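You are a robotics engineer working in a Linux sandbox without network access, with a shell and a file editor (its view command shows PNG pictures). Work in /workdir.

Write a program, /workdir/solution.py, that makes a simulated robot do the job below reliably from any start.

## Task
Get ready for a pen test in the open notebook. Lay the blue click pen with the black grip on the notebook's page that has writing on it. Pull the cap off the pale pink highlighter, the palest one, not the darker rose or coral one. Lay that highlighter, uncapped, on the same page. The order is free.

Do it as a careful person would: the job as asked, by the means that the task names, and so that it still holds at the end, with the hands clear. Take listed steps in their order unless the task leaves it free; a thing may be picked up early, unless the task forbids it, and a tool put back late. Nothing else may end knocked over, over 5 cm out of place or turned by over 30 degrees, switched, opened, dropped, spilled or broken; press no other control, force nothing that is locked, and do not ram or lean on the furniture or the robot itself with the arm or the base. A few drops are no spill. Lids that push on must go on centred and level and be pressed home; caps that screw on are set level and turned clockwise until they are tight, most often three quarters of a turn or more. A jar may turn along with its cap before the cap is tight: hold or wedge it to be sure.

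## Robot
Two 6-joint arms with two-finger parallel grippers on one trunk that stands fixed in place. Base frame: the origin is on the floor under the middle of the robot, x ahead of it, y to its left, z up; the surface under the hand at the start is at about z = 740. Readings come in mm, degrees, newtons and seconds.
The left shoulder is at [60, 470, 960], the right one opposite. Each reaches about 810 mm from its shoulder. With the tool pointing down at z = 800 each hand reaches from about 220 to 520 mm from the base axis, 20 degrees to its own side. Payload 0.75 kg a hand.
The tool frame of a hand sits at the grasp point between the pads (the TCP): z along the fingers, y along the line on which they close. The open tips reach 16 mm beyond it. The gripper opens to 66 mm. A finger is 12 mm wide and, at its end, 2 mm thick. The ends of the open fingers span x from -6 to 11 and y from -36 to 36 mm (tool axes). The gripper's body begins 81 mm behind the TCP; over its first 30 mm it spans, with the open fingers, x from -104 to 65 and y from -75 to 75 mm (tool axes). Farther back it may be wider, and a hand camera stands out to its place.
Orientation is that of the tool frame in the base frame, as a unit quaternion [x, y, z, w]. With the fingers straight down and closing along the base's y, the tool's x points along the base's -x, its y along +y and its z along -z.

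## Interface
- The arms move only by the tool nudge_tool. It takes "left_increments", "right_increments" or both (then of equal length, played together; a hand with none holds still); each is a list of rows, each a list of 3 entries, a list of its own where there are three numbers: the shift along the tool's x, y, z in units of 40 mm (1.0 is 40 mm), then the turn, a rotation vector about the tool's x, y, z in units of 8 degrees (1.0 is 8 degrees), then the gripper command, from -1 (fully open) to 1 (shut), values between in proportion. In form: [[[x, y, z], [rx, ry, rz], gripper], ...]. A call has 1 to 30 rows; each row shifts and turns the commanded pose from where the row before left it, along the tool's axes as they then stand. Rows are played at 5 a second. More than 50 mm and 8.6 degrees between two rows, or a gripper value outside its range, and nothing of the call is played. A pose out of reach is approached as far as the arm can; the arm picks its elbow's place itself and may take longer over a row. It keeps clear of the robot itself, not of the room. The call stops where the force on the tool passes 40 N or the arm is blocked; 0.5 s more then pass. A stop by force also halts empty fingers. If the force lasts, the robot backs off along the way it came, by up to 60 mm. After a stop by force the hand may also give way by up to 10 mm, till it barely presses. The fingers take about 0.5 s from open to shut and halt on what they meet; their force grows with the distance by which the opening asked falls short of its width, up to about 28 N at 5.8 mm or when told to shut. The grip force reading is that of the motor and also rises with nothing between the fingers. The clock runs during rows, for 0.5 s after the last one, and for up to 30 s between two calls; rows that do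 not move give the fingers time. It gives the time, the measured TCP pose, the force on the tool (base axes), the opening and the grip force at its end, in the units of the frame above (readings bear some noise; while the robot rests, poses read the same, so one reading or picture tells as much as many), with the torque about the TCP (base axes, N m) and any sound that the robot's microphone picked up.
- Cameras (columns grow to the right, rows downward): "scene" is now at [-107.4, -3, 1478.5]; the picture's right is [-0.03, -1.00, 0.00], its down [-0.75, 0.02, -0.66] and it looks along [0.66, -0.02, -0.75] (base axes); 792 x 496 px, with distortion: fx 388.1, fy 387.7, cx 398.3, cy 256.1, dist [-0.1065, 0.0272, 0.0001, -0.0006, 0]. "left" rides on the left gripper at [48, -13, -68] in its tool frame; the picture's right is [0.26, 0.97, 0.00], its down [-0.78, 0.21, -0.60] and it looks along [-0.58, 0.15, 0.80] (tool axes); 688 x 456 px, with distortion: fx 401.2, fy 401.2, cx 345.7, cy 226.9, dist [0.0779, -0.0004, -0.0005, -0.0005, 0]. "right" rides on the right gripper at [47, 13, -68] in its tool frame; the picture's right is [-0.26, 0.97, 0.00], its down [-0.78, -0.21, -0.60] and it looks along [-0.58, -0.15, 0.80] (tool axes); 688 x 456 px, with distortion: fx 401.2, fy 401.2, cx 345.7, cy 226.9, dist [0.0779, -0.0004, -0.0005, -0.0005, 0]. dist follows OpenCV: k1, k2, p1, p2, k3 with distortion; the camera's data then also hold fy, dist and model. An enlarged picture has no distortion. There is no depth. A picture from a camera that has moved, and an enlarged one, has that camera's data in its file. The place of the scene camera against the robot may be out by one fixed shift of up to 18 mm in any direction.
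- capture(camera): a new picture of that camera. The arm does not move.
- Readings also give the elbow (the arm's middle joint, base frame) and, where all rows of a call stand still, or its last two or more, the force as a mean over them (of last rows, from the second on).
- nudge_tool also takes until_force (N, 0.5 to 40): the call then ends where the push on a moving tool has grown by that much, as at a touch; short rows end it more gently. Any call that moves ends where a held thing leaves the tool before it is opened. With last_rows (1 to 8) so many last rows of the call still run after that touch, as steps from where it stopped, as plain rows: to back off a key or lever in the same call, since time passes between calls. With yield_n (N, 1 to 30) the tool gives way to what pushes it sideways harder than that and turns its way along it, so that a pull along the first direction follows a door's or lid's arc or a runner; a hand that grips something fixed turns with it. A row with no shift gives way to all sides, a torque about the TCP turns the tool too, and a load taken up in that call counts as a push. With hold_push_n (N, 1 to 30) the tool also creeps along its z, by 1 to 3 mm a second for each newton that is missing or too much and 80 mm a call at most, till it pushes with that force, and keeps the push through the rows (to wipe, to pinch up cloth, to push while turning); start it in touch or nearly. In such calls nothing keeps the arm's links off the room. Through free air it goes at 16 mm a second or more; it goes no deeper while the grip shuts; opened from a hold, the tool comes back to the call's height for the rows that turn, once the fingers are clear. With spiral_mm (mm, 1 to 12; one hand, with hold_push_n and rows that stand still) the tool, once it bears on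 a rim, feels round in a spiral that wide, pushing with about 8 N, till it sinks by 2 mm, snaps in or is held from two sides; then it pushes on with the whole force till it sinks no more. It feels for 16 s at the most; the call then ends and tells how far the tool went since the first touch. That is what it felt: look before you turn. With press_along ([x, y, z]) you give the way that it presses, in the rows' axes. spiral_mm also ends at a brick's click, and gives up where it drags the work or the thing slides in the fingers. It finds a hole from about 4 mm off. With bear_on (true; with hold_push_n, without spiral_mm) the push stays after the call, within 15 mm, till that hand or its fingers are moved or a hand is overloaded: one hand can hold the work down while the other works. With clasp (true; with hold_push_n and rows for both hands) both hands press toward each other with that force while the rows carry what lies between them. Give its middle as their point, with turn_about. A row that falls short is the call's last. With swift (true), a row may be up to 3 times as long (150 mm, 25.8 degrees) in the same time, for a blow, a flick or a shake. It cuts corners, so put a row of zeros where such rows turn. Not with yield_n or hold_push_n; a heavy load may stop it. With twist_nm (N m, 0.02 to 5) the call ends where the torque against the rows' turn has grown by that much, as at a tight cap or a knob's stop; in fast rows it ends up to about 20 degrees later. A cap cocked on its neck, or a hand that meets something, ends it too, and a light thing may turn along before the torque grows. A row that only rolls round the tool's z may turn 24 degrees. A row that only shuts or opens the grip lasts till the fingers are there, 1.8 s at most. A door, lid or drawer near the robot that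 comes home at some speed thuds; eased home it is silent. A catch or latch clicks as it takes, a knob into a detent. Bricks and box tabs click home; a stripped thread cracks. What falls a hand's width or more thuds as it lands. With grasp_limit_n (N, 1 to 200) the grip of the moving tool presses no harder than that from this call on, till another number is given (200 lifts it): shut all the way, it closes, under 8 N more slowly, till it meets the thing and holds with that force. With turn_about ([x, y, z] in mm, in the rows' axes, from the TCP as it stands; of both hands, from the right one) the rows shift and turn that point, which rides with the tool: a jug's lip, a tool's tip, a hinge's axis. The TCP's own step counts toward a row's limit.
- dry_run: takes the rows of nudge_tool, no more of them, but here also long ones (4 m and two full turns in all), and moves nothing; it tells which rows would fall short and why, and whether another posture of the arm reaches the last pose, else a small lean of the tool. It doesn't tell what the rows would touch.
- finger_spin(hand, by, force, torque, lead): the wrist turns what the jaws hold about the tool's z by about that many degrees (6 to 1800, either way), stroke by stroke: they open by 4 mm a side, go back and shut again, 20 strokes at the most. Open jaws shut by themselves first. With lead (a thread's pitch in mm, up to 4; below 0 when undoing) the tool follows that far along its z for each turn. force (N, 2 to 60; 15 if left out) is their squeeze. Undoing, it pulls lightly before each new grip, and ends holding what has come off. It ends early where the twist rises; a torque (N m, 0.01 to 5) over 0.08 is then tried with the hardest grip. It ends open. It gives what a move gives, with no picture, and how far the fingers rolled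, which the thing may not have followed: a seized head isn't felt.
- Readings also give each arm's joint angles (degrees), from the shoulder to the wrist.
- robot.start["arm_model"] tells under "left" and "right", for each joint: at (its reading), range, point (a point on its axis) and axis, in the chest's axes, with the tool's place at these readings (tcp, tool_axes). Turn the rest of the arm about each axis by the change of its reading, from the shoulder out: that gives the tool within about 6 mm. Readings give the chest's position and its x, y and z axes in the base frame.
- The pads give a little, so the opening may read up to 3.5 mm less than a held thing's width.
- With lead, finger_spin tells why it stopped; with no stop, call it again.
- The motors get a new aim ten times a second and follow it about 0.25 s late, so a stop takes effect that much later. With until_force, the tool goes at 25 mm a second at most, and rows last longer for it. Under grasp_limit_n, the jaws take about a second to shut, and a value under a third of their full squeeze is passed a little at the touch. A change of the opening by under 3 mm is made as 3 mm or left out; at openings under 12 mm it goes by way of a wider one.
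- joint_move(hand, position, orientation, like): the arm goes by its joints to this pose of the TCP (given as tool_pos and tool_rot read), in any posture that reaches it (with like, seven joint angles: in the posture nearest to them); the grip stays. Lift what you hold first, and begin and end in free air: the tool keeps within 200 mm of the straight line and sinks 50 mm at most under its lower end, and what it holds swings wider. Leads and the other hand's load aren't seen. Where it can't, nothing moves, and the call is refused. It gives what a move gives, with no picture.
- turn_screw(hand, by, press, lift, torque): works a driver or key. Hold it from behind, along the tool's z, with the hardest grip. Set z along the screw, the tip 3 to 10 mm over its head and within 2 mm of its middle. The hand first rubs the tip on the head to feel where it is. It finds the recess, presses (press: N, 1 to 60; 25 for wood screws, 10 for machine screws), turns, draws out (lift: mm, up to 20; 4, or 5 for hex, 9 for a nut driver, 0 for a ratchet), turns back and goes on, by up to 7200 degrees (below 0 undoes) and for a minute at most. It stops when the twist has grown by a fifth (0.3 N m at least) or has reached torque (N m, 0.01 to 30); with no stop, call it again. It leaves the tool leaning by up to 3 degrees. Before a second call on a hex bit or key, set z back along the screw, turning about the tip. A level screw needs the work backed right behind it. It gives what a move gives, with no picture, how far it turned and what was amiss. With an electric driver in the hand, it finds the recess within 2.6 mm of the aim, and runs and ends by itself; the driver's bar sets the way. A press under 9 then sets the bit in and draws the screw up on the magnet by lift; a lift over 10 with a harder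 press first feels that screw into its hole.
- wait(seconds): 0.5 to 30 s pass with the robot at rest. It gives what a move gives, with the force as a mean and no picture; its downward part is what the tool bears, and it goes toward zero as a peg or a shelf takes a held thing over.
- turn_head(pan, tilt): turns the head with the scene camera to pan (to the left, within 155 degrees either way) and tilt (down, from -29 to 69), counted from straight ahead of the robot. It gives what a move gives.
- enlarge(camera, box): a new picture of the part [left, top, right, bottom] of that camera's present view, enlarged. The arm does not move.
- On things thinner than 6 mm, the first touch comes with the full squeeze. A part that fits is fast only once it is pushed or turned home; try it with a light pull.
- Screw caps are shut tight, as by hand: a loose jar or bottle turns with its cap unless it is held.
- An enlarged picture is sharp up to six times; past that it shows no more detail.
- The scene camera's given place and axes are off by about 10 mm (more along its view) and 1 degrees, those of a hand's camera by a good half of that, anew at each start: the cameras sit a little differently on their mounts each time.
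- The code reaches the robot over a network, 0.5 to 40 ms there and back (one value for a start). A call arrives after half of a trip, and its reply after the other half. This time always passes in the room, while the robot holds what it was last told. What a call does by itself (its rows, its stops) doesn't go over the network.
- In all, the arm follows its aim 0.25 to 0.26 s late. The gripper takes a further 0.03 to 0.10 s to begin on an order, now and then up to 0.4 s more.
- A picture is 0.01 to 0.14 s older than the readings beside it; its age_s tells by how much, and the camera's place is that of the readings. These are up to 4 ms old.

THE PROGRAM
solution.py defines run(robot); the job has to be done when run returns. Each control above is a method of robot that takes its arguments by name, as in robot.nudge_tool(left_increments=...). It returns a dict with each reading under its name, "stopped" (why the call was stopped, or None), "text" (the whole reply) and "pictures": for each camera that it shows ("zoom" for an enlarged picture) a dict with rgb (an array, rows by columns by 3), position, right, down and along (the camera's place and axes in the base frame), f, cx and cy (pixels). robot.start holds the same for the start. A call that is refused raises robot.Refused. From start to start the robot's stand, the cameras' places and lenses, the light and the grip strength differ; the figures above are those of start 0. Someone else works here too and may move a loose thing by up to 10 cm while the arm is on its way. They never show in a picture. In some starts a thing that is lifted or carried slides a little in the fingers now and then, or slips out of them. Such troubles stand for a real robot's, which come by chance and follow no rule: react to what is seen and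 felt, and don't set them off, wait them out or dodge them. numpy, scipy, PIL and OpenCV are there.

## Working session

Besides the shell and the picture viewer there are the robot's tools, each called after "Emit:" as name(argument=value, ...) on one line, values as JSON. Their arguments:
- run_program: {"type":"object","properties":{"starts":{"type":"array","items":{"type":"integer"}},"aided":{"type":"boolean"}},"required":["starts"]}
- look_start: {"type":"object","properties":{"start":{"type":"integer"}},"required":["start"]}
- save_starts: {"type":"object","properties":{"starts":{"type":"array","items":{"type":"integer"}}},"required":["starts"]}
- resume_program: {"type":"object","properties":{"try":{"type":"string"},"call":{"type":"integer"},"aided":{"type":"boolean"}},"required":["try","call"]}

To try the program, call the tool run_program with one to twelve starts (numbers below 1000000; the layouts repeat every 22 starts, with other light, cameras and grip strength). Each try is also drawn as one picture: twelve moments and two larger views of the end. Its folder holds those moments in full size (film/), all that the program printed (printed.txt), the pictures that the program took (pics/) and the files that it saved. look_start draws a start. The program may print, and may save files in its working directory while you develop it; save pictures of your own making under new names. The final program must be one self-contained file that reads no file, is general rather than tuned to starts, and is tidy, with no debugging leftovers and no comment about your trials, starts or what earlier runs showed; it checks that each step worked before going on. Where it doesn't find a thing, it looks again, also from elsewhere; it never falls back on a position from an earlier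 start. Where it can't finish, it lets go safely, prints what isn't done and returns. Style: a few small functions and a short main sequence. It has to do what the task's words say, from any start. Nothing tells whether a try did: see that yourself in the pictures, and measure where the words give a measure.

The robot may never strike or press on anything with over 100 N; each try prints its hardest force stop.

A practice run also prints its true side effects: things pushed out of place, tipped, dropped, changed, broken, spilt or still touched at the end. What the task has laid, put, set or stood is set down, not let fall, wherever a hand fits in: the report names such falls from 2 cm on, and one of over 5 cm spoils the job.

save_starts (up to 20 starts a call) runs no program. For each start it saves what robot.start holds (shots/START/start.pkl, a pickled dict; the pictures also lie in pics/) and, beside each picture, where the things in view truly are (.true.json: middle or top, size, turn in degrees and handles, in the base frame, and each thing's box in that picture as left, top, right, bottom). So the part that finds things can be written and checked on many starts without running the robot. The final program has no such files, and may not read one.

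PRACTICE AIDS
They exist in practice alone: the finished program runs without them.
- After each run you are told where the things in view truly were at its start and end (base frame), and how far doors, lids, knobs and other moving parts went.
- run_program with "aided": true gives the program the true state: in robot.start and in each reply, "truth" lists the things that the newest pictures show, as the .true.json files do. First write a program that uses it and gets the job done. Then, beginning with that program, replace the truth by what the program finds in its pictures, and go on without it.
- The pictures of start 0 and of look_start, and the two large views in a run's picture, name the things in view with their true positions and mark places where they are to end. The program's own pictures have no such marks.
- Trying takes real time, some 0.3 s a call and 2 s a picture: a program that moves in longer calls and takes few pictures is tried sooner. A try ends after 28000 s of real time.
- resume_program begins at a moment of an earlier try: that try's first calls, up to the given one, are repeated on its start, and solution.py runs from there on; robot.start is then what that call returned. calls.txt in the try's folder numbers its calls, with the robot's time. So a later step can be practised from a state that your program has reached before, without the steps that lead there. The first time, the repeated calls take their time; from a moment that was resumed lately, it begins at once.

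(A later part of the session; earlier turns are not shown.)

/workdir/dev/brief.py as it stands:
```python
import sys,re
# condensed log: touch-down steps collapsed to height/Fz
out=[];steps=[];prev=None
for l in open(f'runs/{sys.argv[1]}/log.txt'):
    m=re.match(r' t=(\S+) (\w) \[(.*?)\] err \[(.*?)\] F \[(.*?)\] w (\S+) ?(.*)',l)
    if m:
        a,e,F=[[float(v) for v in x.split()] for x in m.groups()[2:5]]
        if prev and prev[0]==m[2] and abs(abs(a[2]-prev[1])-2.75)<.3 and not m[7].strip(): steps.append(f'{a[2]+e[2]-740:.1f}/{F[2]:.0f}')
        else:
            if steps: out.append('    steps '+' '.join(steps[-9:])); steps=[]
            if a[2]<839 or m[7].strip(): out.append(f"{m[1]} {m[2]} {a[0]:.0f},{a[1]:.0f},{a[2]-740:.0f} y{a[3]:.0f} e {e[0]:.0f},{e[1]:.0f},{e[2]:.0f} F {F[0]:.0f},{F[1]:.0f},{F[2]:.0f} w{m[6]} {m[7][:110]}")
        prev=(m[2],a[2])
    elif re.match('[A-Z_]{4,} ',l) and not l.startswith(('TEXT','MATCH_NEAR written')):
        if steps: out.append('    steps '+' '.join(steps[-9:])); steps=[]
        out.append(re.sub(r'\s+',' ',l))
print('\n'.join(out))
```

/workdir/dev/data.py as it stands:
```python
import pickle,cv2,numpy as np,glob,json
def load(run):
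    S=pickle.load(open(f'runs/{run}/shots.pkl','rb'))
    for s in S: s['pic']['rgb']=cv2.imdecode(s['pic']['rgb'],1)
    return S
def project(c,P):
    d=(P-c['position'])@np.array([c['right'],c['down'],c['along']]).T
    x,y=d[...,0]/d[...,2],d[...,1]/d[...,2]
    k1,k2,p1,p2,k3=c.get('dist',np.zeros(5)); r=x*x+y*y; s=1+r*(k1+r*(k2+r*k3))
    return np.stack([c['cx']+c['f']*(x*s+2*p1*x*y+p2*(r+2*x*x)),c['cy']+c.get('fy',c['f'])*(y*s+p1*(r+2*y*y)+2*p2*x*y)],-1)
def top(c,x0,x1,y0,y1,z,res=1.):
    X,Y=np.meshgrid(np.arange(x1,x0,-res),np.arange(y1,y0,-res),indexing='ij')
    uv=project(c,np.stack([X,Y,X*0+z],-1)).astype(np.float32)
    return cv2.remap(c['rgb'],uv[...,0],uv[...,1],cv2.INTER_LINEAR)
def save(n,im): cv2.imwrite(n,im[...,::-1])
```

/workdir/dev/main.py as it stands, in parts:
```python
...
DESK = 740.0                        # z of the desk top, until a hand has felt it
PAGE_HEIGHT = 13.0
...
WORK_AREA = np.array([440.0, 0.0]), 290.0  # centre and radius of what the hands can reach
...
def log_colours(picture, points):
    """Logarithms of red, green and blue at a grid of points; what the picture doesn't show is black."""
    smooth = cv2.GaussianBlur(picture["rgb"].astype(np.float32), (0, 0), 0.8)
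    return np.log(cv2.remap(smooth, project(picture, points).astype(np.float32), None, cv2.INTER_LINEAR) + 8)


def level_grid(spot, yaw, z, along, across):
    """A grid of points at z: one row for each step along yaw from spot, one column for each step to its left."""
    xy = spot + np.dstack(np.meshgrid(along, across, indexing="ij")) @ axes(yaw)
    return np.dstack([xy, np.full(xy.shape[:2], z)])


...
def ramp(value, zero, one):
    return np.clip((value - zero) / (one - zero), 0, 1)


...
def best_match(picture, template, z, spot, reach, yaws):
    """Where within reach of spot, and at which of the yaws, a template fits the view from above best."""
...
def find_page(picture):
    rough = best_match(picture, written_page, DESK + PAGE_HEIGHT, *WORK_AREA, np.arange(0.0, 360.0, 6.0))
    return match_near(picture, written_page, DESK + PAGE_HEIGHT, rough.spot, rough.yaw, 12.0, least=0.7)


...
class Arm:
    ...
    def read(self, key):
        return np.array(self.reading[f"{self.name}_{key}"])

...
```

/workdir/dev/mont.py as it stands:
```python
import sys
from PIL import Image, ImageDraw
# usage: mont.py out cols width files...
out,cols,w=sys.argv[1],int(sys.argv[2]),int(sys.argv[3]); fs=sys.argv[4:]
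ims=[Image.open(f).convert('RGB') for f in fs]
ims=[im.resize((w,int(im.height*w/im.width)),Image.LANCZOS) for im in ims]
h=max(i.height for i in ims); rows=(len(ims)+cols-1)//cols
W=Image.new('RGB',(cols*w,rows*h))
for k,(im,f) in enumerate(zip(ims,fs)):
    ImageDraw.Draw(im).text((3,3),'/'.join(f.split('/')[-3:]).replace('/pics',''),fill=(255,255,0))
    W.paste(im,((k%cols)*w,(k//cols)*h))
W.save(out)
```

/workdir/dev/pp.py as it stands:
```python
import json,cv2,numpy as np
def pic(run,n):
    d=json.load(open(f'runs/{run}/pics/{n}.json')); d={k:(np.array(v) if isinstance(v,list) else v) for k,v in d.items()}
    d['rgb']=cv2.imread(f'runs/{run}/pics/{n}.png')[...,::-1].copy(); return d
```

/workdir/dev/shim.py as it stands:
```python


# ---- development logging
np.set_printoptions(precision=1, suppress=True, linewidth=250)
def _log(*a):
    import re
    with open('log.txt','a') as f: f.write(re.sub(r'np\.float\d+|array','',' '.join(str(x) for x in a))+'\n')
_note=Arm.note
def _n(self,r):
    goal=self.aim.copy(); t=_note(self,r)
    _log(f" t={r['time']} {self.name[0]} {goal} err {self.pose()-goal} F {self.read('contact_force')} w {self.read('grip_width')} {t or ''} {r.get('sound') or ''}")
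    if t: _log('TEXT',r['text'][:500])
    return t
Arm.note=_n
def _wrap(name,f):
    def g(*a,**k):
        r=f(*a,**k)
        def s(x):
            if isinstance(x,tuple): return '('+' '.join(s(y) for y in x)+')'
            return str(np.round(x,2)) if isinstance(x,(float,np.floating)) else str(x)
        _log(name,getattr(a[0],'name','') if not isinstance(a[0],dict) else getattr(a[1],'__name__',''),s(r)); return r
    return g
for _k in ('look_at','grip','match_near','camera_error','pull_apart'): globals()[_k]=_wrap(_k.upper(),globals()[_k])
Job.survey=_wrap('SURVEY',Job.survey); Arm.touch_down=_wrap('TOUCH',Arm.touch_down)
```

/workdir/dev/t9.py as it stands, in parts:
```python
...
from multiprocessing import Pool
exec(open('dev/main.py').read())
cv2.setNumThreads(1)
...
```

```bash
cd /workdir && python3 - <<'E'
s=open('dev/main.py').read()
a="rough = best_match(picture, written_page, DESK + PAGE_HEIGHT, *WORK_AREA, np.arange(0.0, 360.0, 6.0))"
assert a in s
s=s.replace(a,a.replace("np.arange(0.0, 360.0, 6.0)","np.arange(-72.0, 73.0, 6.0)"))
open('dev/main.py','w').write(s)
E
cat dev/main.py dev/shim.py > solution.py; python3 -c "import solution"
```

```text
(no output)
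```

Emit:
run_program(starts=[8,9,10,11,12,14])

```text
start 8: the program ran to its end; ended at 223 s after 219 calls; force stops 0; side effects: none; picture: runs/012_start8/film.png
truly, at the start (base frame, mm): blue wave pen middle [315.0, 1.0, 745.0], turned -90.0 degrees; notebook's left page top [504.0, -50.0, 753.0], turned -81.0 degrees; pale pink highlighter middle [358.0, 100.0, 745.0], turned -90.0 degrees; raised right page middle [555.0, -177.0, 786.0], its own corners [[443.0, -133.0, 753.0], [464.0, -258.0, 802.0], [666.0, -227.0, 802.0], [648.0, -101.0, 753.0]], 96% lying open; blue wave pen clip middle [359.0, 7.0, 747.0], turned to -0.0 degrees (shut 0.0, open 12.0); blossom notebook middle [534.0, -46.0, 747.0], turned -81.0 degrees; notebook cover middle [556.0, -193.0, 742.0], turned to 180.0 degrees (shut 0.0, open 180.0); brown gel pen tip middle [471.0, 54.0, 746.0], slid to -0.0 (shut 0.0, open 4.0); coral felt pen cap middle [495.0, 105.0, 746.0], turned -87.0 degrees; brown felt pen cap middle [538.0, -377.0, 861.0], turned -12.0 degrees; pale pink highlighter cap middle [301.0, 100.0, 745.0], turned -90.0 degrees; red felt pen cap middle [527.0, -386.0, 861.0], turned 78.0 degrees; rose highlighter cap middle [491.0, 86.0, 746.0], turned -83.0 degrees; white postcard middle [500.0, 300.0, 740.0], turned -84.0 degrees; brown gel pen middle [530.0, 63.0, 745.0], turned -81.0 degrees; coral felt pen middle [551.0, 108.0, 745.0], turned -87.0 degrees
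truly, at the end (base frame, mm): blue wave pen middle [521.0, -36.0, 758.0], turned -83.0 degrees; notebook's left page top [502.0, -62.0, 753.0], turned -80.0 degrees; pale pink highlighter middle [534.0, -79.0, 759.0], turned 106.0 degrees; pale pink highlighter cap middle [350.0, 90.0, 745.0], turned -175.0 degrees; white postcard middle [500.0, 300.0, 740.0], turned -84.0 degrees; blossom pen pouch middle [530.0, -410.0, 800.0]; raised right page middle [557.0, -188.0, 786.0], its own corners [[443.0, -146.0, 753.0], [468.0, -271.0, 801.0], [669.0, -234.0, 801.0], [648.0, -109.0, 753.0]], 96% lying open; coral felt pen cap middle [495.0, 105.0, 746.0], turned -87.0 degrees; notebook cover middle [558.0, -204.0, 742.0], turned to 180.0 degrees (shut 0.0, open 180.0); pink postcard middle [490.0, 480.0, 740.0], turned -95.0 degrees; rose highlighter cap middle [491.0, 86.0, 746.0], turned -83.0 degrees; brown gel pen tip middle [471.0, 54.0, 746.0], slid to -0.0 (shut 0.0, open 4.0); coral felt pen middle [551.0, 108.0, 745.0], turned -87.0 degrees; rose highlighter middle [547.0, 93.0, 745.0], turned -83.0 degrees; brown gel pen middle [530.0, 63.0, 745.0], turned -81.0 degrees; blossom notebook middle [532.0, -57.0, 747.0], turned -80.0 degrees
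truly, parts that move: blue wave pen clip turns from 0 (shut) to 12 (open) degrees: -0 at the start, -0 to -0 on the way, -0 at the end; notebook cover turns from 0 (shut) to 180 (open) degrees: 180 at the start, 180 to 180 on the way, 180 at the end; brown gel pen tip slides from 0 (shut) to 4 (open) mm: -0 at the start, -0 to -0 on the way, -0 at the end; blue wave pen button slides from 0 (shut) to 5 (open) mm: -0 at the start, -0 to -0 on the way, -0 at the end; brown gel pen clip turns from 0 (shut) to 12 (open) degrees: -0 at the start, -0 to -0 on the way, -0 at the end; brown gel pen button slides from 0 (shut) to 5 (open) mm: -0 at the start, -0 to -0 on the way, -0 at the end; binding strip turns from 20 (shut) to 179 (open) degrees: 54.7 at the start, 54.7 to 54.7 on the way, 54.7 at the end
Done.

start 9: the program ran to its end; ended at 193 s after 196 calls; force stops 0; side effects: none; picture: runs/012_start9/film.png
truly, at the start (base frame, mm): blue wave pen middle [314.0, -49.0, 745.0], turned -90.0 degrees; notebook's left page top [504.0, -100.0, 753.0], turned -81.0 degrees; pale pink highlighter middle [358.0, 50.0, 745.0], turned -90.0 degrees; blue wave pen button middle [384.0, -50.0, 744.0], slid to -0.0 (shut 0.0, open 5.0); blue wave pen clip middle [359.0, -43.0, 747.0], turned to -0.0 degrees (shut 0.0, open 12.0); pale pink highlighter cap middle [301.0, 50.0, 745.0], turned -90.0 degrees; raised right page middle [555.0, -227.0, 786.0], its own corners [[443.0, -183.0, 753.0], [464.0, -308.0, 802.0], [666.0, -277.0, 802.0], [648.0, -151.0, 753.0]], 96% lying open; blossom notebook middle [534.0, -96.0, 747.0], turned -81.0 degrees; coral felt pen cap middle [495.0, 55.0, 746.0], turned -87.0 degrees; rose highlighter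 cap middle [491.0, 36.0, 746.0], turned -83.0 degrees; brown gel pen tip middle [471.0, 4.0, 746.0], slid to -0.0 (shut 0.0, open 4.0); notebook cover middle [556.0, -243.0, 742.0], turned to 180.0 degrees (shut 0.0, open 180.0); brown gel pen middle [530.0, 13.0, 745.0], turned -81.0 degrees; rose highlighter middle [547.0, 43.0, 745.0], turned -83.0 degrees; coral felt pen middle [551.0, 58.0, 745.0], turned -87.0 degrees; brown felt pen cap middle [538.0, -427.0, 861.0], turned -12.0 degrees
truly, at the end (base frame, mm): blue wave pen middle [512.0, -77.0, 758.0], turned -80.0 degrees; notebook's left page top [503.0, -100.0, 753.0], turned -81.0 degrees; pale pink highlighter middle [530.0, -124.0, 759.0], turned 99.0 degrees; white postcard middle [500.0, 250.0, 740.0], turned -84.0 degrees; pale pink highlighter cap middle [328.0, 77.0, 745.0], turned 172.0 degrees; pink postcard middle [490.0, 430.0, 740.0], turned -95.0 degrees; raised right page middle [555.0, -226.0, 786.0], its own corners [[442.0, -182.0, 753.0], [464.0, -308.0, 801.0], [666.0, -276.0, 801.0], [648.0, -150.0, 753.0]], 95% lying open; notebook cover middle [556.0, -242.0, 742.0], turned to 180.0 degrees (shut 0.0, open 180.0); blossom pen pouch middle [530.0, -460.0, 800.0]; coral felt pen cap middle [495.0, 55.0, 746.0], turned -87.0 degrees; blossom notebook middle [533.0, -95.0, 747.0], turned -81.0 degrees; rose highlighter cap middle [491.0, 36.0, 746.0], turned -83.0 degrees; lilac puffy sticker middle [465.0, 558.0, 741.0], turned -90.0 degrees; brown gel pen tip middle [471.0, 4.0, 746.0], slid to -0.0 (shut 0.0, open 4.0); blue wave pen clip middle [555.0, -64.0, 757.0], turned to -0.0 degrees (shut 0.0, open 12.0); coral felt pen middle [551.0, 58.0, 745.0], turned -87.0 degrees
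truly, parts that move: blue wave pen button slides from 0 (shut) to 5 (open) mm: -0 at the start, -0 to -0 on the way, -0 at the end; blue wave pen clip turns from 0 (shut) to 12 (open) degrees: -0 at the start, -0 to -0 on the way, -0 at the end; brown gel pen tip slides from 0 (shut) to 4 (open) mm: -0 at the start, -0 to -0 on the way, -0 at the end; notebook cover turns from 0 (shut) to 180 (open) degrees: 180 at the start, 180 to 180 on the way, 180 at the end; brown gel pen clip turns from 0 (shut) to 12 (open) degrees: -0 at the start, -0 to -0 on the way, -0 at the end; clear gel pen clip turns from 0 (shut) to 12 (open) degrees: -0 at the start, -0 to -0 on the way, -0 at the end; brown gel pen button slides from 0 (shut) to 5 (open) mm: -0 at the start, -0 to -0 on the way, -0 at the end
Done.

start 10: the program ran to its end; ended at 193 s after 192 calls; force stops 0; side effects: none; picture: runs/012_start10/film.png
truly, at the start (base frame, mm): blue wave pen middle [315.0, 1.0, 745.0], turned -90.0 degrees; notebook's left page top [504.0, -50.0, 753.0], turned -81.0 degrees; pale pink highlighter middle [357.0, 100.0, 745.0], turned -90.0 degrees; raised right page middle [555.0, -177.0, 786.0], its own corners [[443.0, -133.0, 753.0], [464.0, -258.0, 802.0], [666.0, -226.0, 802.0], [648.0, -101.0, 753.0]], 96% lying open; blue wave pen button middle [384.0, 0.0, 744.0], slid to -0.0 (shut 0.0, open 5.0); blue wave pen clip middle [359.0, 7.0, 747.0], turned to -0.0 degrees (shut 0.0, open 12.0); notebook cover middle [556.0, -193.0, 742.0], turned to 180.0 degrees (shut 0.0, open 180.0); brown felt pen cap middle [538.0, -377.0, 861.0], turned -12.0 degrees; red felt pen cap middle [527.0, -386.0, 861.0], turned 78.0 degrees; blossom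 notebook middle [534.0, -46.0, 747.0], turned -81.0 degrees; pale pink highlighter cap middle [301.0, 100.0, 745.0], turned -90.0 degrees; blue felt pen cap middle [518.0, -436.0, 861.0], turned 79.0 degrees; brown gel pen tip middle [471.0, 54.0, 746.0], slid to -0.0 (shut 0.0, open 4.0); clear gel pen button middle [547.0, -425.0, 870.0], slid to -0.0 (shut 0.0, open 5.0); blossom pen pouch middle [530.0, -410.0, 800.0]; clear gel pen clip middle [553.0, -417.0, 844.0], turned to -0.0 degrees (shut 0.0, open 12.0)
truly, at the end (base frame, mm): blue wave pen middle [515.0, -30.0, 758.0], turned -82.0 degrees; notebook's left page top [502.0, -52.0, 753.0], turned -81.0 degrees; pale pink highlighter middle [534.0, -72.0, 759.0], turned 101.0 degrees; white postcard middle [500.0, 300.0, 740.0], turned -84.0 degrees; pale pink highlighter cap middle [340.0, 85.0, 745.0], turned -177.0 degrees; blossom pen pouch middle [530.0, -410.0, 800.0]; raised right page middle [554.0, -179.0, 786.0], its own corners [[442.0, -135.0, 753.0], [464.0, -261.0, 801.0], [666.0, -228.0, 801.0], [647.0, -102.0, 753.0]], 96% lying open; coral felt pen cap middle [495.0, 105.0, 746.0], turned -87.0 degrees; notebook cover middle [555.0, -195.0, 742.0], turned to 180.0 degrees (shut 0.0, open 180.0); pink postcard middle [490.0, 480.0, 740.0], turned -95.0 degrees; rose highlighter cap middle [491.0, 86.0, 746.0], turned -83.0 degrees; brown gel pen tip middle [471.0, 54.0, 746.0], slid to -0.0 (shut 0.0, open 4.0); coral felt pen middle [551.0, 108.0, 745.0], turned -87.0 degrees; rose highlighter middle [547.0, 93.0, 745.0], turned -83.0 degrees; brown gel pen middle [530.0, 63.0, 745.0], turned -81.0 degrees; blossom notebook middle [533.0, -48.0, 747.0], turned -81.0 degrees
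truly, parts that move: blue wave pen button slides from 0 (shut) to 5 (open) mm: -0 at the start, -0 to -0 on the way, -0 at the end; blue wave pen clip turns from 0 (shut) to 12 (open) degrees: -0 at the start, -0 to -0 on the way, -0 at the end; notebook cover turns from 0 (shut) to 180 (open) degrees: 180 at the start, 180 to 180 on the way, 180 at the end; brown gel pen tip slides from 0 (shut) to 4 (open) mm: -0 at the start, -0 to -0 on the way, -0 at the end; clear gel pen button slides from 0 (shut) to 5 (open) mm: -0 at the start, -0 to -0 on the way, -0 at the end; clear gel pen clip turns from 0 (shut) to 12 (open) degrees: -0 at the start, -0 to -0 on the way, -0 at the end; white and orange pen button slides from 0 (shut) to 5 (open) mm: -0 at the start, -0 to -0 on the way, -0 at the end; brown gel pen clip turns from 0 (shut) to 12 (open) degrees: -0 at the start, -0 to -0 on the way, -0 at the end
Done.

start 11: the program ran to its end; ended at 191 s after 176 calls; force stops 0; side effects: none; picture: runs/012_start11/film.png
truly, at the start (base frame, mm): blue wave pen middle [315.0, -49.0, 745.0], turned -90.0 degrees; notebook's left page top [504.0, -100.0, 753.0], turned -81.0 degrees; pale pink highlighter middle [357.0, 50.0, 745.0], turned -90.0 degrees; raised right page middle [555.0, -227.0, 786.0], its own corners [[443.0, -183.0, 753.0], [464.0, -308.0, 802.0], [666.0, -276.0, 802.0], [648.0, -151.0, 753.0]], 96% lying open; brown felt pen cap middle [538.0, -427.0, 861.0], turned -12.0 degrees; red felt pen cap middle [527.0, -436.0, 861.0], turned 78.0 degrees; coral felt pen cap middle [495.0, 55.0, 746.0], turned -87.0 degrees; pale pink highlighter cap middle [301.0, 50.0, 745.0], turned -90.0 degrees; pink gel pen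 button middle [509.0, -472.0, 872.0], slid to -0.0 (shut 0.0, open 5.0); rose highlighter cap middle [491.0, 36.0, 746.0], turned -83.0 degrees; pink gel pen clip middle [506.0, -465.0, 846.0], turned to -0.0 degrees (shut 0.0, open 12.0); lilac propelling pencil button middle [510.0, -481.0, 874.0], slid to -0.0 (shut 0.0, open 5.0); white postcard middle [500.0, 250.0, 740.0], turned -84.0 degrees; lilac propelling pencil clip middle [506.0, -474.0, 847.0], turned to -0.0 degrees (shut 0.0, open 12.0); notebook cover middle [556.0, -243.0, 742.0], turned to 180.0 degrees (shut 0.0, open 180.0); clear gel pen button middle [547.0, -475.0, 870.0], slid to -0.0 (shut 0.0, open 5.0)
truly, at the end (base frame, mm): blue wave pen middle [505.0, -74.0, 758.0], turned -82.0 degrees; notebook's left page top [504.0, -94.0, 753.0], turned -82.0 degrees; pale pink highlighter middle [527.0, -121.0, 759.0], turned 97.0 degrees; white postcard middle [500.0, 250.0, 740.0], turned -84.0 degrees; raised right page middle [553.0, -221.0, 786.0], its own corners [[441.0, -175.0, 753.0], [461.0, -301.0, 801.0], [663.0, -273.0, 801.0], [647.0, -146.0, 753.0]], 96% lying open; pink postcard middle [490.0, 430.0, 740.0], turned -95.0 degrees; pale pink highlighter cap middle [346.0, 41.0, 745.0], turned -178.0 degrees; notebook cover middle [554.0, -237.0, 742.0], turned to 180.0 degrees (shut 0.0, open 180.0); blossom pen pouch middle [530.0, -460.0, 800.0]; coral felt pen cap middle [495.0, 55.0, 746.0], turned -87.0 degrees; blossom notebook middle [534.0, -89.0, 747.0], turned -82.0 degrees; rose highlighter cap middle [491.0, 36.0, 746.0], turned -83.0 degrees; lilac puffy sticker middle [465.0, 558.0, 741.0], turned -90.0 degrees; blue wave pen clip middle [549.0, -63.0, 757.0],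 turned to -0.0 degrees (shut 0.0, open 12.0); brown gel pen tip middle [471.0, 4.0, 746.0], slid to -0.0 (shut 0.0, open 4.0); blue wave pen button middle [574.0, -67.0, 758.0], slid to -0.0 (shut 0.0, open 5.0)
truly, parts that move: pink gel pen button slides from 0 (shut) to 5 (open) mm: -0 at the start, -0 to -0 on the way, -0 at the end; pink gel pen clip turns from 0 (shut) to 12 (open) degrees: -0 at the start, -0 to -0 on the way, -0 at the end; lilac propelling pencil button slides from 0 (shut) to 5 (open) mm: -0 at the start, -0 to -0 on the way, -0 at the end; lilac propelling pencil clip turns from 0 (shut) to 12 (open) degrees: -0 at the start, -0 to -0 on the way, -0 at the end; notebook cover turns from 0 (shut) to 180 (open) degrees: 180 at the start, 180 to 180 on the way, 180 at the end; clear gel pen button slides from 0 (shut) to 5 (open) mm: -0 at the start, -0 to -0 on the way, -0 at the end; clear gel pen clip turns from 0 (shut) to 12 (open) degrees: -0 at the start, -0 to -0 on the way, -0 at the end; blue wave pen clip turns from 0 (shut) to 12 (open) degrees: -0 at the start, -0 to -0 on the way, -0 at the end
Done.

start 12: the program ran to its end; ended at 188 s after 190 calls; force stops 0; side effects: none; picture: runs/012_start12/film.png
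truly, at the start (base frame, mm): blue wave pen middle [315.0, 1.0, 745.0], turned -90.0 degrees; notebook's left page top [504.0, -50.0, 753.0], turned -81.0 degrees; pale pink highlighter middle [358.0, 100.0, 745.0], turned -90.0 degrees; raised right page middle [555.0, -177.0, 786.0], its own corners [[443.0, -133.0, 753.0], [464.0, -258.0, 802.0], [666.0, -227.0, 802.0], [648.0, -101.0, 753.0]], 96% lying open; blue wave pen clip middle [359.0, 7.0, 747.0], turned to -0.0 degrees (shut 0.0, open 12.0); blossom notebook middle [534.0, -46.0, 747.0], turned -81.0 degrees; notebook cover middle [556.0, -193.0, 742.0], turned to 180.0 degrees (shut 0.0, open 180.0); pale pink highlighter cap middle [301.0, 100.0, 745.0], turned -90.0 degrees; coral felt pen cap middle [495.0, 105.0, 746.0], turned -87.0 degrees; rose highlighter cap middle [491.0, 86.0, 746.0], turned -83.0 degrees; white postcard middle [500.0, 300.0, 740.0], turned -84.0 degrees; brown felt pen cap middle [538.0, -377.0, 861.0], turned -12.0 degrees; red felt pen cap middle [527.0, -386.0, 861.0], turned 78.0 degrees; brown gel pen middle [530.0, 63.0, 745.0], turned -81.0 degrees; coral felt pen middle [551.0, 108.0, 745.0], turned -87.0 degrees; rose highlighter middle [547.0, 93.0, 745.0], turned -83.0 degrees
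truly, at the end (base frame, mm): blue wave pen middle [509.0, -22.0, 758.0], turned -82.0 degrees; notebook's left page top [503.0, -46.0, 753.0], turned -82.0 degrees; pale pink highlighter middle [525.0, -73.0, 759.0], turned 95.0 degrees; white postcard middle [500.0, 300.0, 740.0], turned -84.0 degrees; pale pink highlighter cap middle [343.0, 70.0, 745.0], turned 178.0 degrees; blossom pen pouch middle [530.0, -410.0, 800.0]; raised right page middle [553.0, -174.0, 786.0], its own corners [[441.0, -128.0, 753.0], [461.0, -254.0, 801.0], [663.0, -225.0, 801.0], [647.0, -99.0, 753.0]], 96% lying open; coral felt pen cap middle [495.0, 105.0, 746.0], turned -87.0 degrees; pink postcard middle [490.0, 480.0, 740.0], turned -95.0 degrees; notebook cover middle [554.0, -190.0, 742.0], turned to 180.0 degrees (shut 0.0, open 180.0); rose highlighter cap middle [491.0, 86.0, 746.0], turned -83.0 degrees; brown gel pen tip middle [471.0, 54.0, 746.0], slid to -0.0 (shut 0.0, open 4.0); coral felt pen middle [551.0, 108.0, 745.0], turned -87.0 degrees; rose highlighter middle [547.0, 93.0, 745.0], turned -83.0 degrees; brown gel pen middle [530.0, 63.0, 745.0], turned -81.0 degrees; coaster middle [490.0, -570.0, 743.0], turned -90.0 degrees
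truly, parts that move: blue wave pen clip turns from 0 (shut) to 12 (open) degrees: -0 at the start, -0 to -0 on the way, -0 at the end; notebook cover turns from 0 (shut) to 180 (open) degrees: 180 at the start, 180 to 180 on the way, 180 at the end; brown gel pen clip turns from 0 (shut) to 12 (open) degrees: -0 at the start, -0 to -0 on the way, -0 at the end; clear gel pen clip turns from 0 (shut) to 12 (open) degrees: -0 at the start, -0 to -0 on the way, -0 at the end; brown gel pen tip slides from 0 (shut) to 4 (open) mm: -0 at the start, -0 to -0 on the way, -0 at the end; blue wave pen button slides from 0 (shut) to 5 (open) mm: -0 at the start, -0 to -0 on the way, -0 at the end; brown gel pen button slides from 0 (shut) to 5 (open) mm: -0 at the start, -0 to -0 on the way, -0 at the end
Done.

start 14: the program ran to its end; ended at 189 s after 191 calls; force stops 0; side effects: none; picture: runs/012_start14/film.png
truly, at the start (base frame, mm): blue wave pen middle [315.0, 1.0, 745.0], turned -90.0 degrees; notebook's left page top [504.0, -50.0, 753.0], turned -81.0 degrees; pale pink highlighter middle [358.0, 100.0, 745.0], turned -90.0 degrees; raised right page middle [555.0, -177.0, 786.0], its own corners [[443.0, -133.0, 753.0], [464.0, -258.0, 802.0], [666.0, -227.0, 802.0], [648.0, -101.0, 753.0]], 96% lying open; brown felt pen cap middle [538.0, -377.0, 861.0], turned -12.0 degrees; red felt pen cap middle [527.0, -386.0, 861.0], turned 78.0 degrees; notebook cover middle [556.0, -193.0, 742.0], turned to 180.0 degrees (shut 0.0, open 180.0); blue felt pen cap middle [518.0, -436.0, 861.0], turned 79.0 degrees; blossom pen pouch middle [530.0, -410.0, 800.0]; grey felt pen cap middle [518.0, -450.0, 861.0], turned 167.0 degrees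; pale pink highlighter cap middle [301.0, 100.0, 745.0], turned -90.0 degrees; white and orange pen middle [543.0, -418.0, 804.0], turned 106.0 degrees; blossom notebook middle [534.0, -46.0, 747.0], turned -81.0 degrees; coral felt pen cap middle [495.0, 105.0, 746.0], turned -87.0 degrees; black ballpoint pen middle [538.0, -429.0, 805.0], turned 89.0 degrees; rose highlighter cap middle [491.0, 86.0, 746.0], turned -83.0 degrees
truly, at the end (base frame, mm): blue wave pen middle [495.0, -16.0, 758.0], turned -81.0 degrees; notebook's left page top [503.0, -39.0, 753.0], turned -83.0 degrees; pale pink highlighter middle [505.0, -69.0, 759.0], turned 97.0 degrees; white postcard middle [500.0, 300.0, 740.0], turned -84.0 degrees; pale pink highlighter cap middle [345.0, 85.0, 745.0], turned -178.0 degrees; blossom pen pouch middle [530.0, -410.0, 800.0]; raised right page middle [550.0, -168.0, 786.0], its own corners [[440.0, -120.0, 753.0], [457.0, -246.0, 801.0], [660.0, -222.0, 801.0], [646.0, -95.0, 753.0]], 95% lying open; coral felt pen cap middle [495.0, 105.0, 746.0], turned -87.0 degrees; pink postcard middle [490.0, 480.0, 740.0], turned -95.0 degrees; notebook cover middle [551.0, -184.0, 742.0], turned to 180.0 degrees (shut 0.0, open 180.0); rose highlighter cap middle [491.0, 86.0, 746.0], turned -83.0 degrees; brown gel pen tip middle [471.0, 54.0, 746.0], slid to -0.0 (shut 0.0, open 4.0); coral felt pen middle [551.0, 108.0, 745.0], turned -87.0 degrees; rose highlighter middle [547.0, 93.0, 745.0], turned -83.0 degrees; brown gel pen middle [530.0, 63.0, 745.0], turned -81.0 degrees; coaster middle [490.0, -570.0, 743.0], turned -90.0 degrees
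truly, parts that move: notebook cover turns from 0 (shut) to 180 (open) degrees: 180 at the start, 180 to 180 on the way, 180 at the end; blue wave pen clip turns from 0 (shut) to 12 (open) degrees: -0 at the start, -0 to -0 on the way, -0 at the end; brown gel pen tip slides from 0 (shut) to 4 (open) mm: -0 at the start, -0 to -0 on the way, -0 at the end; blue wave pen button slides from 0 (shut) to 5 (open) mm: -0 at the start, -0 to -0 on the way, -0 at the end; brown gel pen clip turns from 0 (shut) to 12 (open) degrees: -0 at the start, -0 to -0 on the way, -0 at the end; brown gel pen button slides from 0 (shut) to 5 (open) mm: -0 at the start, -0 to -0 on the way, -0 at the end; binding strip turns from 20 (shut) to 179 (open) degrees: 54.5 at the start, 54.5 to 54.5 on the way, 54.5 at the end
Done.
```

```bash
cd /workdir && python3 dev/brief.py 012_start14 | grep -v MATCH | cut -c1-170
```

```text
CAMERA_ERROR [ 3.5 -0.2 -3.3] 
CAMERA_ERROR [-2.6 0.5 0. ] 
SURVEY ((0.83 [509.2 -26.9] 9.0) (pen [304. 20.8] -1.0 138.0 0.0) (highlighter [334. 118.6] -0.51 137.99 0.0) [340. -15.]) 
15.4 r 256,22,70 y-1 e -0,-6,-8 F -8,-19,1 w66.0  
LOOK_AT right (pen [310.4 10.2] -1.0 138.0 0.0) 
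17.6 r 300,11,21 y-5 e -0,-2,-4 F 1,4,5 w66.0  
LOOK_AT right (pen [310.2 2.1] -1.0 138.0 0.0) 
18.9 r 310,2,21 y-4 e -3,-4,-14 F 1,11,-1 w30.4  
19.6 r 313,6,21 y-4 e -4,-6,-12 F -5,-13,1 w30.4  
20.3 r 314,8,21 y-4 e -3,-5,-8 F -4,-16,4 w30.4  
    steps 2.5/4 0.0/5 -0.7/6 -0.8/10 -0.9/13 -0.9/12 -0.9/9 -0.8/6 -0.7/2
TOUCH right 739.1 
32.3 r 312,3,8 y-4 e -2,-3,-9 F -2,-3,3 w8.5  
GRIP right ((pen [310.2 2.1] -1.0 138.0 0.0) 0.51) 
33.8 r 312,3,53 y-4 e -4,-7,-26 F 3,12,-9 w8.5  
36.9 r 490,-29,43 y6 e -6,-4,-8 F -11,-14,5 w8.5  
37.6 r 490,-29,35 y6 e -5,-4,-8 F -11,-14,6 w8.5  
38.3 r 495,-26,35 y6 e -5,-3,-8 F -12,-16,4 w8.5  
    steps 15.4/7 14.6/8 14.4/10 14.6/10 14.6/13 14.6/11 14.6/8 14.7/6 14.7/1
TOUCH right 741.59 
50.9 r 495,-27,22 y6 e -0,-4,-7 F -4,-8,5 w29.9  
SURVEY ((0.82 [514.7 -41.4] 9.0) (pen [486.4 -15.8] 10.0 138.0 13.0) (highlighter [340. 100.] -0.0 138.0 0.0) [340. -15.]) 
63.8 l 256,100,70 y0 e -1,7,-6 F -7,14,2 w66.0  
LOOK_AT left (highlighter [350.1 98.2] -0.0 142.0 0.0) 
66.0 l 291,98,21 y-1 e -0,0,-2 F 1,-2,4 w66.0  
LOOK_AT left (highlighter [359.1 94.8] -0.0 142.0 0.0) 
67.3 l 312,95,21 y-2 e -3,7,-5 F -4,13,7 w29.7  
68.0 l 315,88,21 y-2 e -4,6,-6 F -5,13,5 w29.7  
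    steps 13.0/6 10.6/7 8.0/7 5.8/7 3.7/9 3.6/14 3.6/10 3.7/4
TOUCH left 743.57 
75.0 l 314,88,48 y-2 e -2,9,-20 F 4,-9,-11 w29.7  
75.9 l 300,95,25 y-2 e 0,3,-3 F 2,-6,4 w66.0  
LOOK_AT left (highlighter [353.2 93.6] -0.0 142.0 0.0) 
77.2 l 306,94,25 y-1 e -3,4,-6 F -6,14,5 w30.6  
77.9 l 310,89,25 y-1 e -3,5,-5 F -5,13,5 w30.6  
    steps 12.0/7 9.9/8 7.0/7 4.6/8 4.0/9 3.8/15 3.9/10 4.0/7 4.0/2
TOUCH left 743.77 
87.6 l 309,87,14 y-1 e -3,8,-10 F -2,4,1 w10.3  
GRIP left ((highlighter [353.2 93.6] -0.0 142.0 0.0) 46.87) 
89.1 l 309,87,58 y-1 e -4,8,-21 F 2,-5,-10 w10.3  
93.6 l 340,32,48 y-91 e -4,5,-7 F -12,12,3 w10.1  
94.8 l 340,32,27 y-91 e -6,6,-7 F -8,9,7 w10.1  
95.5 l 346,26,27 y-91 e -4,6,-7 F -12,10,4 w10.1  
    steps 7.7/7 5.3/6 2.9/8 1.1/8 1.3/11 1.4/12 1.4/7 1.3/4 1.3/0
TOUCH left 741.36 
109.8 r 340,-156,69 y87 e -4,-3,-4 F -9,-4,5 w66.0  
LOOK_AT right (highlighter [355.7 2.1] -90.0 142.0 0.0) 
111.7 r 356,-94,20 y85 e -2,-4,-4 F -6,-9,7 w66.0  
LOOK_AT right (highlighter [356.1 2.2] -90.0 142.0 0.0) 
113.4 r 356,-45,20 y85 e -3,-5,-4 F -8,-10,5 w30.6  
114.1 r 359,-40,20 y85 e -2,-5,-4 F -8,-10,6 w30.6  
    steps 12.5/7 10.6/7 7.5/7 6.3/7 5.9/10 5.9/16 5.7/10 5.7/5 5.8/0
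TOUCH right 745.88 
121.8 r 359,-41,50 y85 e -4,-5,-22 F 8,10,-10 w30.6  
123.1 r 356,-94,27 y85 e -6,-4,-18 F 10,10,-9 w66.0  
LOOK_AT right (highlighter [353. -9.3] -90.0 142.0 0.0) 
124.0 r 353,-105,27 y84 e -6,-4,-17 F 9,9,-10 w66.0  
LOOK_AT right (highlighter [354.5 -10.9] -90.0 142.0 0.0) 
125.6 r 354,-58,27 y85 e -2,-5,-4 F -8,-10,5 w29.9  
126.3 r 356,-53,27 y85 e -1,-5,-4 F -9,-9,4 w29.9  
    steps 17.9/7 15.1/7 13.2/8 10.8/7 7.9/7 5.6/8 5.5/13 5.5/5 5.5/2
TOUCH right 745.47 
135.4 r 357,-53,13 y85 e -3,-3,-7 F 3,1,2 w9.2  
GRIP right ((highlighter [354.5 -10.9] -90.0 142.0 0.0) 45.69) 
136.6 l 344,25,31 y-91 e -6,5,-20 F 6,-11,-12 w10.1  
136.6 r 357,-53,33 y85 e -8,-2,-17 F 2,9,-10 w9.2  
138.1 l 344,40,31 y-91 e -6,7,-22 F 9,-12,-10 w10.1  
138.1 r 357,-68,33 y85 e -5,-4,-19 F 8,11,-10 w9.2  
139.6 l 344,55,31 y-91 e -6,7,-22 F 10,-11,-10 w10.1  
139.6 r 357,-83,33 y85 e -5,-4,-18 F 9,10,-9 w9.2  
141.2 l 344,70,31 y-91 e -6,7,-21 F 9,-12,-10 w10.1  
141.2 r 357,-98,33 y85 e -5,-3,-17 F 9,9,-10 w9.2  
PULL_APART None 
141.9 l 344,70,28 y-91 e -6,7,-18 F 7,-8,-8 w10.1  
    steps 10.8/4 8.4/5 7.0/5 3.9/5 1.1/7 1.2/8 1.2/12 1.1/7 0.8/3
TOUCH left 741.18 
153.9 l 343,74,4 y-91 e -7,2,-4 F -2,0,10 w28.5  
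162.8 r 357,-98,60 y85 e -4,-4,-18 F 5,7,-10 w9.2  
166.9 r 460,-76,50 y4 e -1,-5,-5 F -8,-14,4 w9.2  
167.6 r 460,-76,42 y4 e -2,-6,-5 F -7,-10,6 w9.2  
168.3 r 462,-70,42 y4 e -1,-5,-4 F -9,-14,4 w9.2  
    steps 14.8/5 14.7/9 14.1/8 13.7/10 13.6/16 13.6/12 13.6/8 13.7/5 13.8/0
TOUCH right 740.59 
182.9 r 459,-75,18 y4 e 3,-3,-4 F 0,-2,4 w29.7  
SURVEY ((0.82 [514.2 -36.4] 7.0) (pen [486.7 -12.6] 11.0 138.0 13.0) (highlighter [485.7 -67.2] -172.0 125.0 13.0) [340. -19.]) 
```

```bash
cd /workdir && for s in 8 9 10 11 12 14; do echo == $s; python3 dev/brief.py 012_start$s | grep -E "^(GRIP|TOUCH)" | sed -E 's/\(\(.*\) ([-0-9.]+)\)/lead \1/' | tr '\n' ';' ; echo; done
```

```text
== 8
TOUCH right 743.58 ;TOUCH right 743.66 ;GRIP right lead -1.1 ;TOUCH right 742.24 ;TOUCH left 744.0 ;TOUCH left 744.11 ;GRIP left lead 46.64 ;TOUCH left 741.77 ;TOUCH right 738.75 ;TOUCH right 738.56 ;GRIP right lead 46.0 ;TOUCH left 742.69 ;TOUCH right 741.38 ;
== 9
TOUCH right 742.99 ;TOUCH right 743.08 ;GRIP right lead 0.01 ;TOUCH right 740.6 ;TOUCH left 736.98 ;TOUCH left 736.9 ;GRIP left lead 47.25 ;TOUCH left 746.47 ;TOUCH right 745.27 ;GRIP right lead 46.53 ;TOUCH left 746.42 ;TOUCH right 741.97 ;
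== 10
TOUCH right 745.07 ;TOUCH right 745.25 ;GRIP right lead -0.71 ;TOUCH right 745.75 ;TOUCH left 740.41 ;GRIP left lead 47.24 ;TOUCH left 743.17 ;TOUCH right 739.28 ;TOUCH right 739.28 ;GRIP right lead 47.2 ;TOUCH left 744.0 ;TOUCH right 744.11 ;
== 11
TOUCH right 741.48 ;GRIP right lead -0.17 ;TOUCH right 744.07 ;TOUCH left 744.91 ;TOUCH left 744.87 ;GRIP left lead 46.15 ;TOUCH left 738.48 ;TOUCH right 741.98 ;GRIP right lead 45.82 ;TOUCH left 737.98 ;TOUCH right 742.58 ;
== 12
TOUCH right 736.86 ;TOUCH right 736.98 ;GRIP right lead 1.21 ;TOUCH right 740.89 ;TOUCH left 741.77 ;GRIP left lead 46.65 ;TOUCH left 740.86 ;TOUCH right 741.49 ;TOUCH right 741.68 ;GRIP right lead 46.23 ;TOUCH left 739.89 ;TOUCH right 739.68 ;
== 14
TOUCH right 739.1 ;GRIP right lead 0.51 ;TOUCH right 741.59 ;TOUCH left 743.57 ;TOUCH left 743.77 ;GRIP left lead 46.87 ;TOUCH left 741.36 ;TOUCH right 745.88 ;TOUCH right 745.47 ;GRIP right lead 45.69 ;TOUCH left 741.18 ;TOUCH right 740.59 ;
```

```bash
cd /workdir && grep -n "right_increments" runs/012_start11/calls.txt | grep left_increments | cut -c1-120 | head; sed -n 1,3p runs/012_start11/calls.txt | cut -c1-200
cat > solution.py <<'E'
def run(robot):
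    robot.capture(camera="left"); robot.capture(camera="right")
    robot.turn_head(pan=0,tilt=55)
    robot.capture(camera="scene")
    robot.enlarge(camera="scene",box=[310,190,490,310])
E
```

```text
1 0.8 s nudge_tool
2 2.5 s nudge_tool
3 3.4 s nudge_tool
```

```bash
cd /workdir && python3 dev/brief.py 012_start11 | grep -A3 "GRIP right ((high" | cut -c1-150; T=$(python3 dev/brief.py 012_start11 | grep -B1 "GRIP right ((high" | head -1 | cut -d' ' -f1); echo $T; grep -n " $T s" runs/012_start11/calls.txt
```

```text
GRIP right ((highlighter [354.5 -41.9] -90.0 142.0 0.0) 45.82) 
141.9 l 342,1,24 y-95 e -5,2,-17 F 10,-17,-11 w10.0  
141.9 r 359,-87,26 y89 e -9,-1,-16 F 3,10,-10 w9.2  
143.4 l 342,16,24 y-95 e -8,6,-22 F 10,-13,-9 w10.0  
140.8
131:131 140.8 s nudge_tool
```

Emit:
resume_program(try="012_start11", call=131)

```text
start 11: the program ran to its end; ended at 142 s after 5 calls; force stops 0; side effects: highlighter pink is still touched; highlighter pink/cap is still touched; picture: runs/013_start11/film.png
truly, at the start (base frame, mm): blue wave pen middle [315.0, -49.0, 745.0], turned -90.0 degrees; notebook's left page top [504.0, -100.0, 753.0], turned -81.0 degrees; pale pink highlighter middle [357.0, 50.0, 745.0], turned -90.0 degrees; raised right page middle [555.0, -227.0, 786.0], its own corners [[443.0, -183.0, 753.0], [464.0, -308.0, 802.0], [666.0, -276.0, 802.0], [648.0, -151.0, 753.0]], 96% lying open; brown felt pen cap middle [538.0, -427.0, 861.0], turned -12.0 degrees; red felt pen cap middle [527.0, -436.0, 861.0], turned 78.0 degrees; coral felt pen cap middle [495.0, 55.0, 746.0], turned -87.0 degrees; pale pink highlighter cap middle [301.0, 50.0, 745.0], turned -90.0 degrees; pink gel pen button middle [509.0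, -472.0, 872.0], slid to -0.0 (shut 0.0, open 5.0); rose highlighter cap middle [491.0, 36.0, 746.0], turned -83.0 degrees; pink gel pen clip middle [506.0, -465.0, 846.0], turned to -0.0 degrees (shut 0.0, open 12.0); lilac propelling pencil button middle [510.0, -481.0, 874.0], slid to -0.0 (shut 0.0, open 5.0); white postcard middle [500.0, 250.0, 740.0], turned -84.0 degrees; lilac propelling pencil clip middle [506.0, -474.0, 847.0], turned to -0.0 degrees (shut 0.0, open 12.0); notebook cover middle [556.0, -243.0, 742.0], turned to 180.0 degrees (shut 0.0, open 180.0); clear gel pen button middle [547.0, -475.0, 870.0], slid to -0.0 (shut 0.0, open 5.0)
truly, at the end (base frame, mm): blue wave pen middle [505.0, -79.0, 758.0], turned -82.0 degrees; pale pink highlighter middle [350.0, -43.0, 746.0], turned -177.0 degrees; pale pink highlighter cap middle [348.0, 13.0, 746.0], turned -177.0 degrees; brown gel pen tip middle [471.0, 4.0, 746.0], slid to -0.0 (shut 0.0, open 4.0); rose highlighter cap middle [491.0, 36.0, 746.0], turned -83.0 degrees; coral felt pen cap middle [495.0, 55.0, 746.0], turned -87.0 degrees; blossom notebook middle [534.0, -94.0, 747.0], turned -81.0 degrees; brown gel pen middle [530.0, 13.0, 745.0], turned -81.0 degrees; blue wave pen clip middle [548.0, -66.0, 757.0], turned to -0.0 degrees (shut 0.0, open 12.0); rose highlighter middle [547.0, 43.0, 745.0], turned -83.0 degrees; coral felt pen middle [551.0, 58.0, 745.0], turned -87.0 degrees; brown gel pen clip middle [566.0, 15.0, 748.0], turned to -0.0 degrees (shut 0.0, open 12.0); blue wave pen button middle [574.0, -70.0, 758.0], slid to -0.0 (shut 0.0, open 5.0); raised right page middle [554.0, -225.0, 786.0], its own corners [[442.0, -181.0, 753.0], [464.0, -306.0, 801.0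], [666.0, -275.0, 801.0], [648.0, -149.0, 753.0]], 96% lying open; brown gel pen button middle [599.0, 25.0, 744.0], slid to -0.0 (shut 0.0, open 5.0); notebook cover middle [555.0, -241.0, 742.0], turned to 180.0 degrees (shut 0.0, open 180.0)
truly, parts that move: pink gel pen button slides from 0 (shut) to 5 (open) mm: -0 at the start, -0 to -0 on the way, -0 at the end; pink gel pen clip turns from 0 (shut) to 12 (open) degrees: -0 at the start, -0 to -0 on the way, -0 at the end; lilac propelling pencil button slides from 0 (shut) to 5 (open) mm: -0 at the start, -0 to -0 on the way, -0 at the end; lilac propelling pencil clip turns from 0 (shut) to 12 (open) degrees: -0 at the start, -0 to -0 on the way, -0 at the end; notebook cover turns from 0 (shut) to 180 (open) degrees: 180 at the start, 180 to 180 on the way, 180 at the end; clear gel pen button slides from 0 (shut) to 5 (open) mm: -0 at the start, -0 to -0 on the way, -0 at the end; clear gel pen clip turns from 0 (shut) to 12 (open) degrees: -0 at the start, -0 to -0 on the way, -0 at the end; blue wave pen clip turns from 0 (shut) to 12 (open) degrees: -0 at the start, -0 to -0 on the way, -0 at the end
```

```bash
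cd /workdir && ls runs/013_start11/pics | grep png | tr '\n' ' '; python3 dev/mont.py dev/o1.png 2 700 $(ls runs/013_start11/pics/*.png | grep -v -E "/000_|scene" | tail -3)
```

```text
154_left.png 156_right.png 158_scene.png 159_zoom.png 
```

View /workdir/dev/o1.png

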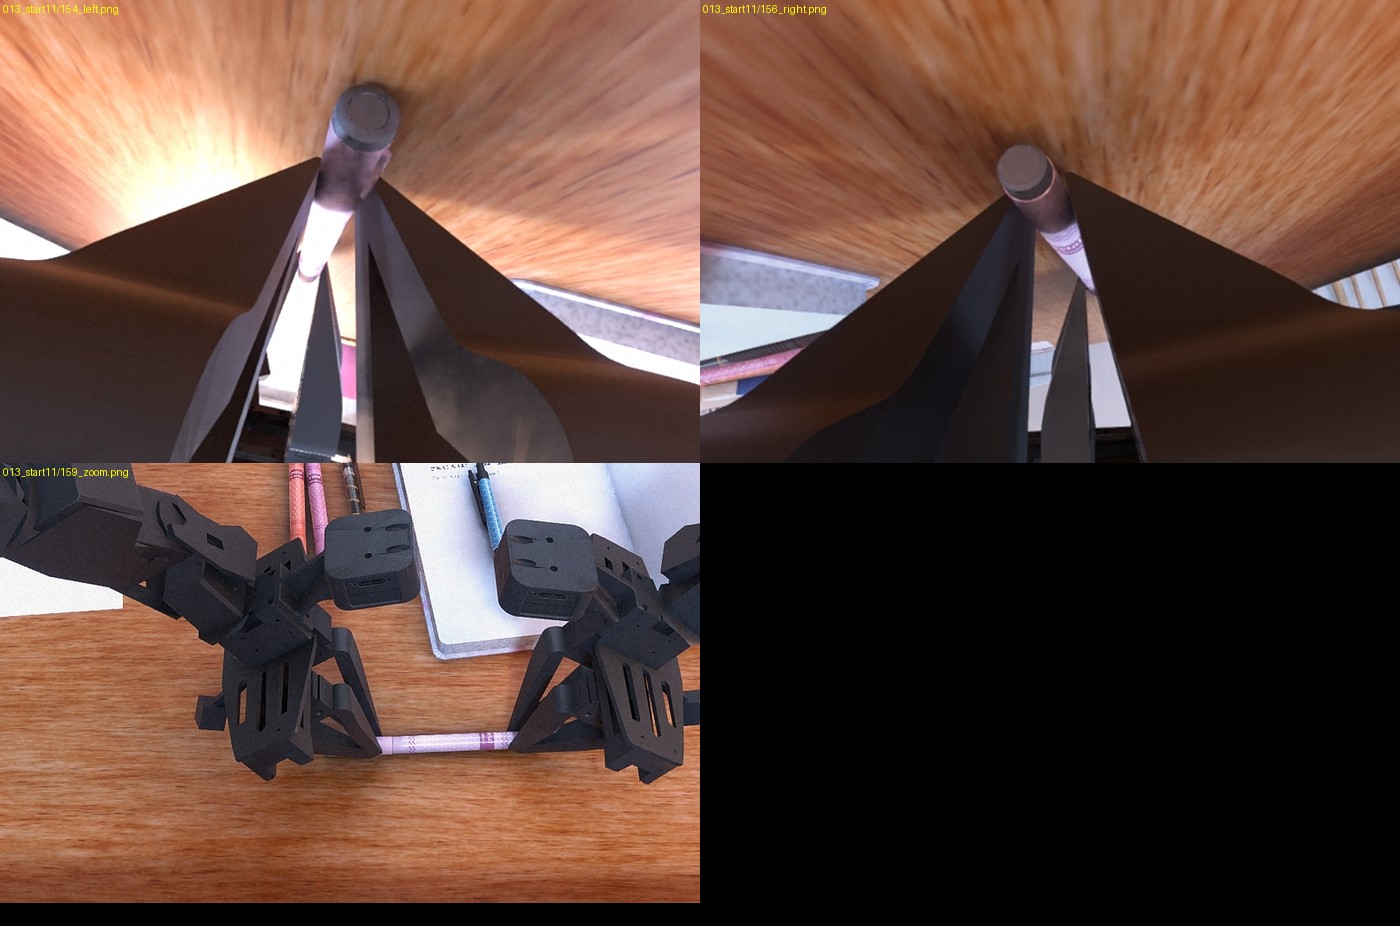

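```bash
cd /workdir && python3 - <<'E'
import sys; sys.path.insert(0,'dev')
from pp import pic
from data import save
exec(open('dev/main.py').read())
import glob
out=[]
for r in ('012_start14','012_start12','012_start10'):
    p=pic(r,'012_zoom'); pg=find_page(p)
    v=log_colours(p,level_grid(pg.spot,pg.yaw,753,np.arange(-260,140.),np.arange(-150,190.))); R,G,B=cv2.split(v)
    paper = ramp(B - R, -0.45, -0.25) * ramp(B, 4.0, 4.4)
    print(r,pg,'wood b-r',np.percentile((B-R)[:100,:150],[5,50,95]),'paper',np.percentile((B-R)[200:300,100:200],[5,50,95]))
    out.append(np.vstack([np.exp(v)[::-1,::-1]-8,np.dstack([paper*255]*3)[::-1,::-1]]))
save('dev/o1.png',np.hstack(out).clip(0,255).astype('u1'))
E
```

```text
012_start14 Find(score=np.float32(0.83349246), spot=array([509.19241285, -26.91486587]), yaw=np.float64(9.0)) wood b-r [-0.90854337 -0.74415612 -0.60386326] paper [0.18313918 0.19955754 0.2177429 ]
012_start12 Find(score=np.float32(0.99522686), spot=array([549.64204732, -49.28104564]), yaw=np.float64(9.0)) wood b-r [-0.99643794 -0.83599496 -0.69433439] paper [0.15448015 0.16836262 0.18419113]
012_start10 Find(score=np.float32(0.9848994), spot=array([548.75822576, -58.95462942]), yaw=np.float64(8.0)) wood b-r [-0.88593934 -0.72692204 -0.58977973] paper [0.13893428 0.16271472 0.20129771]
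```

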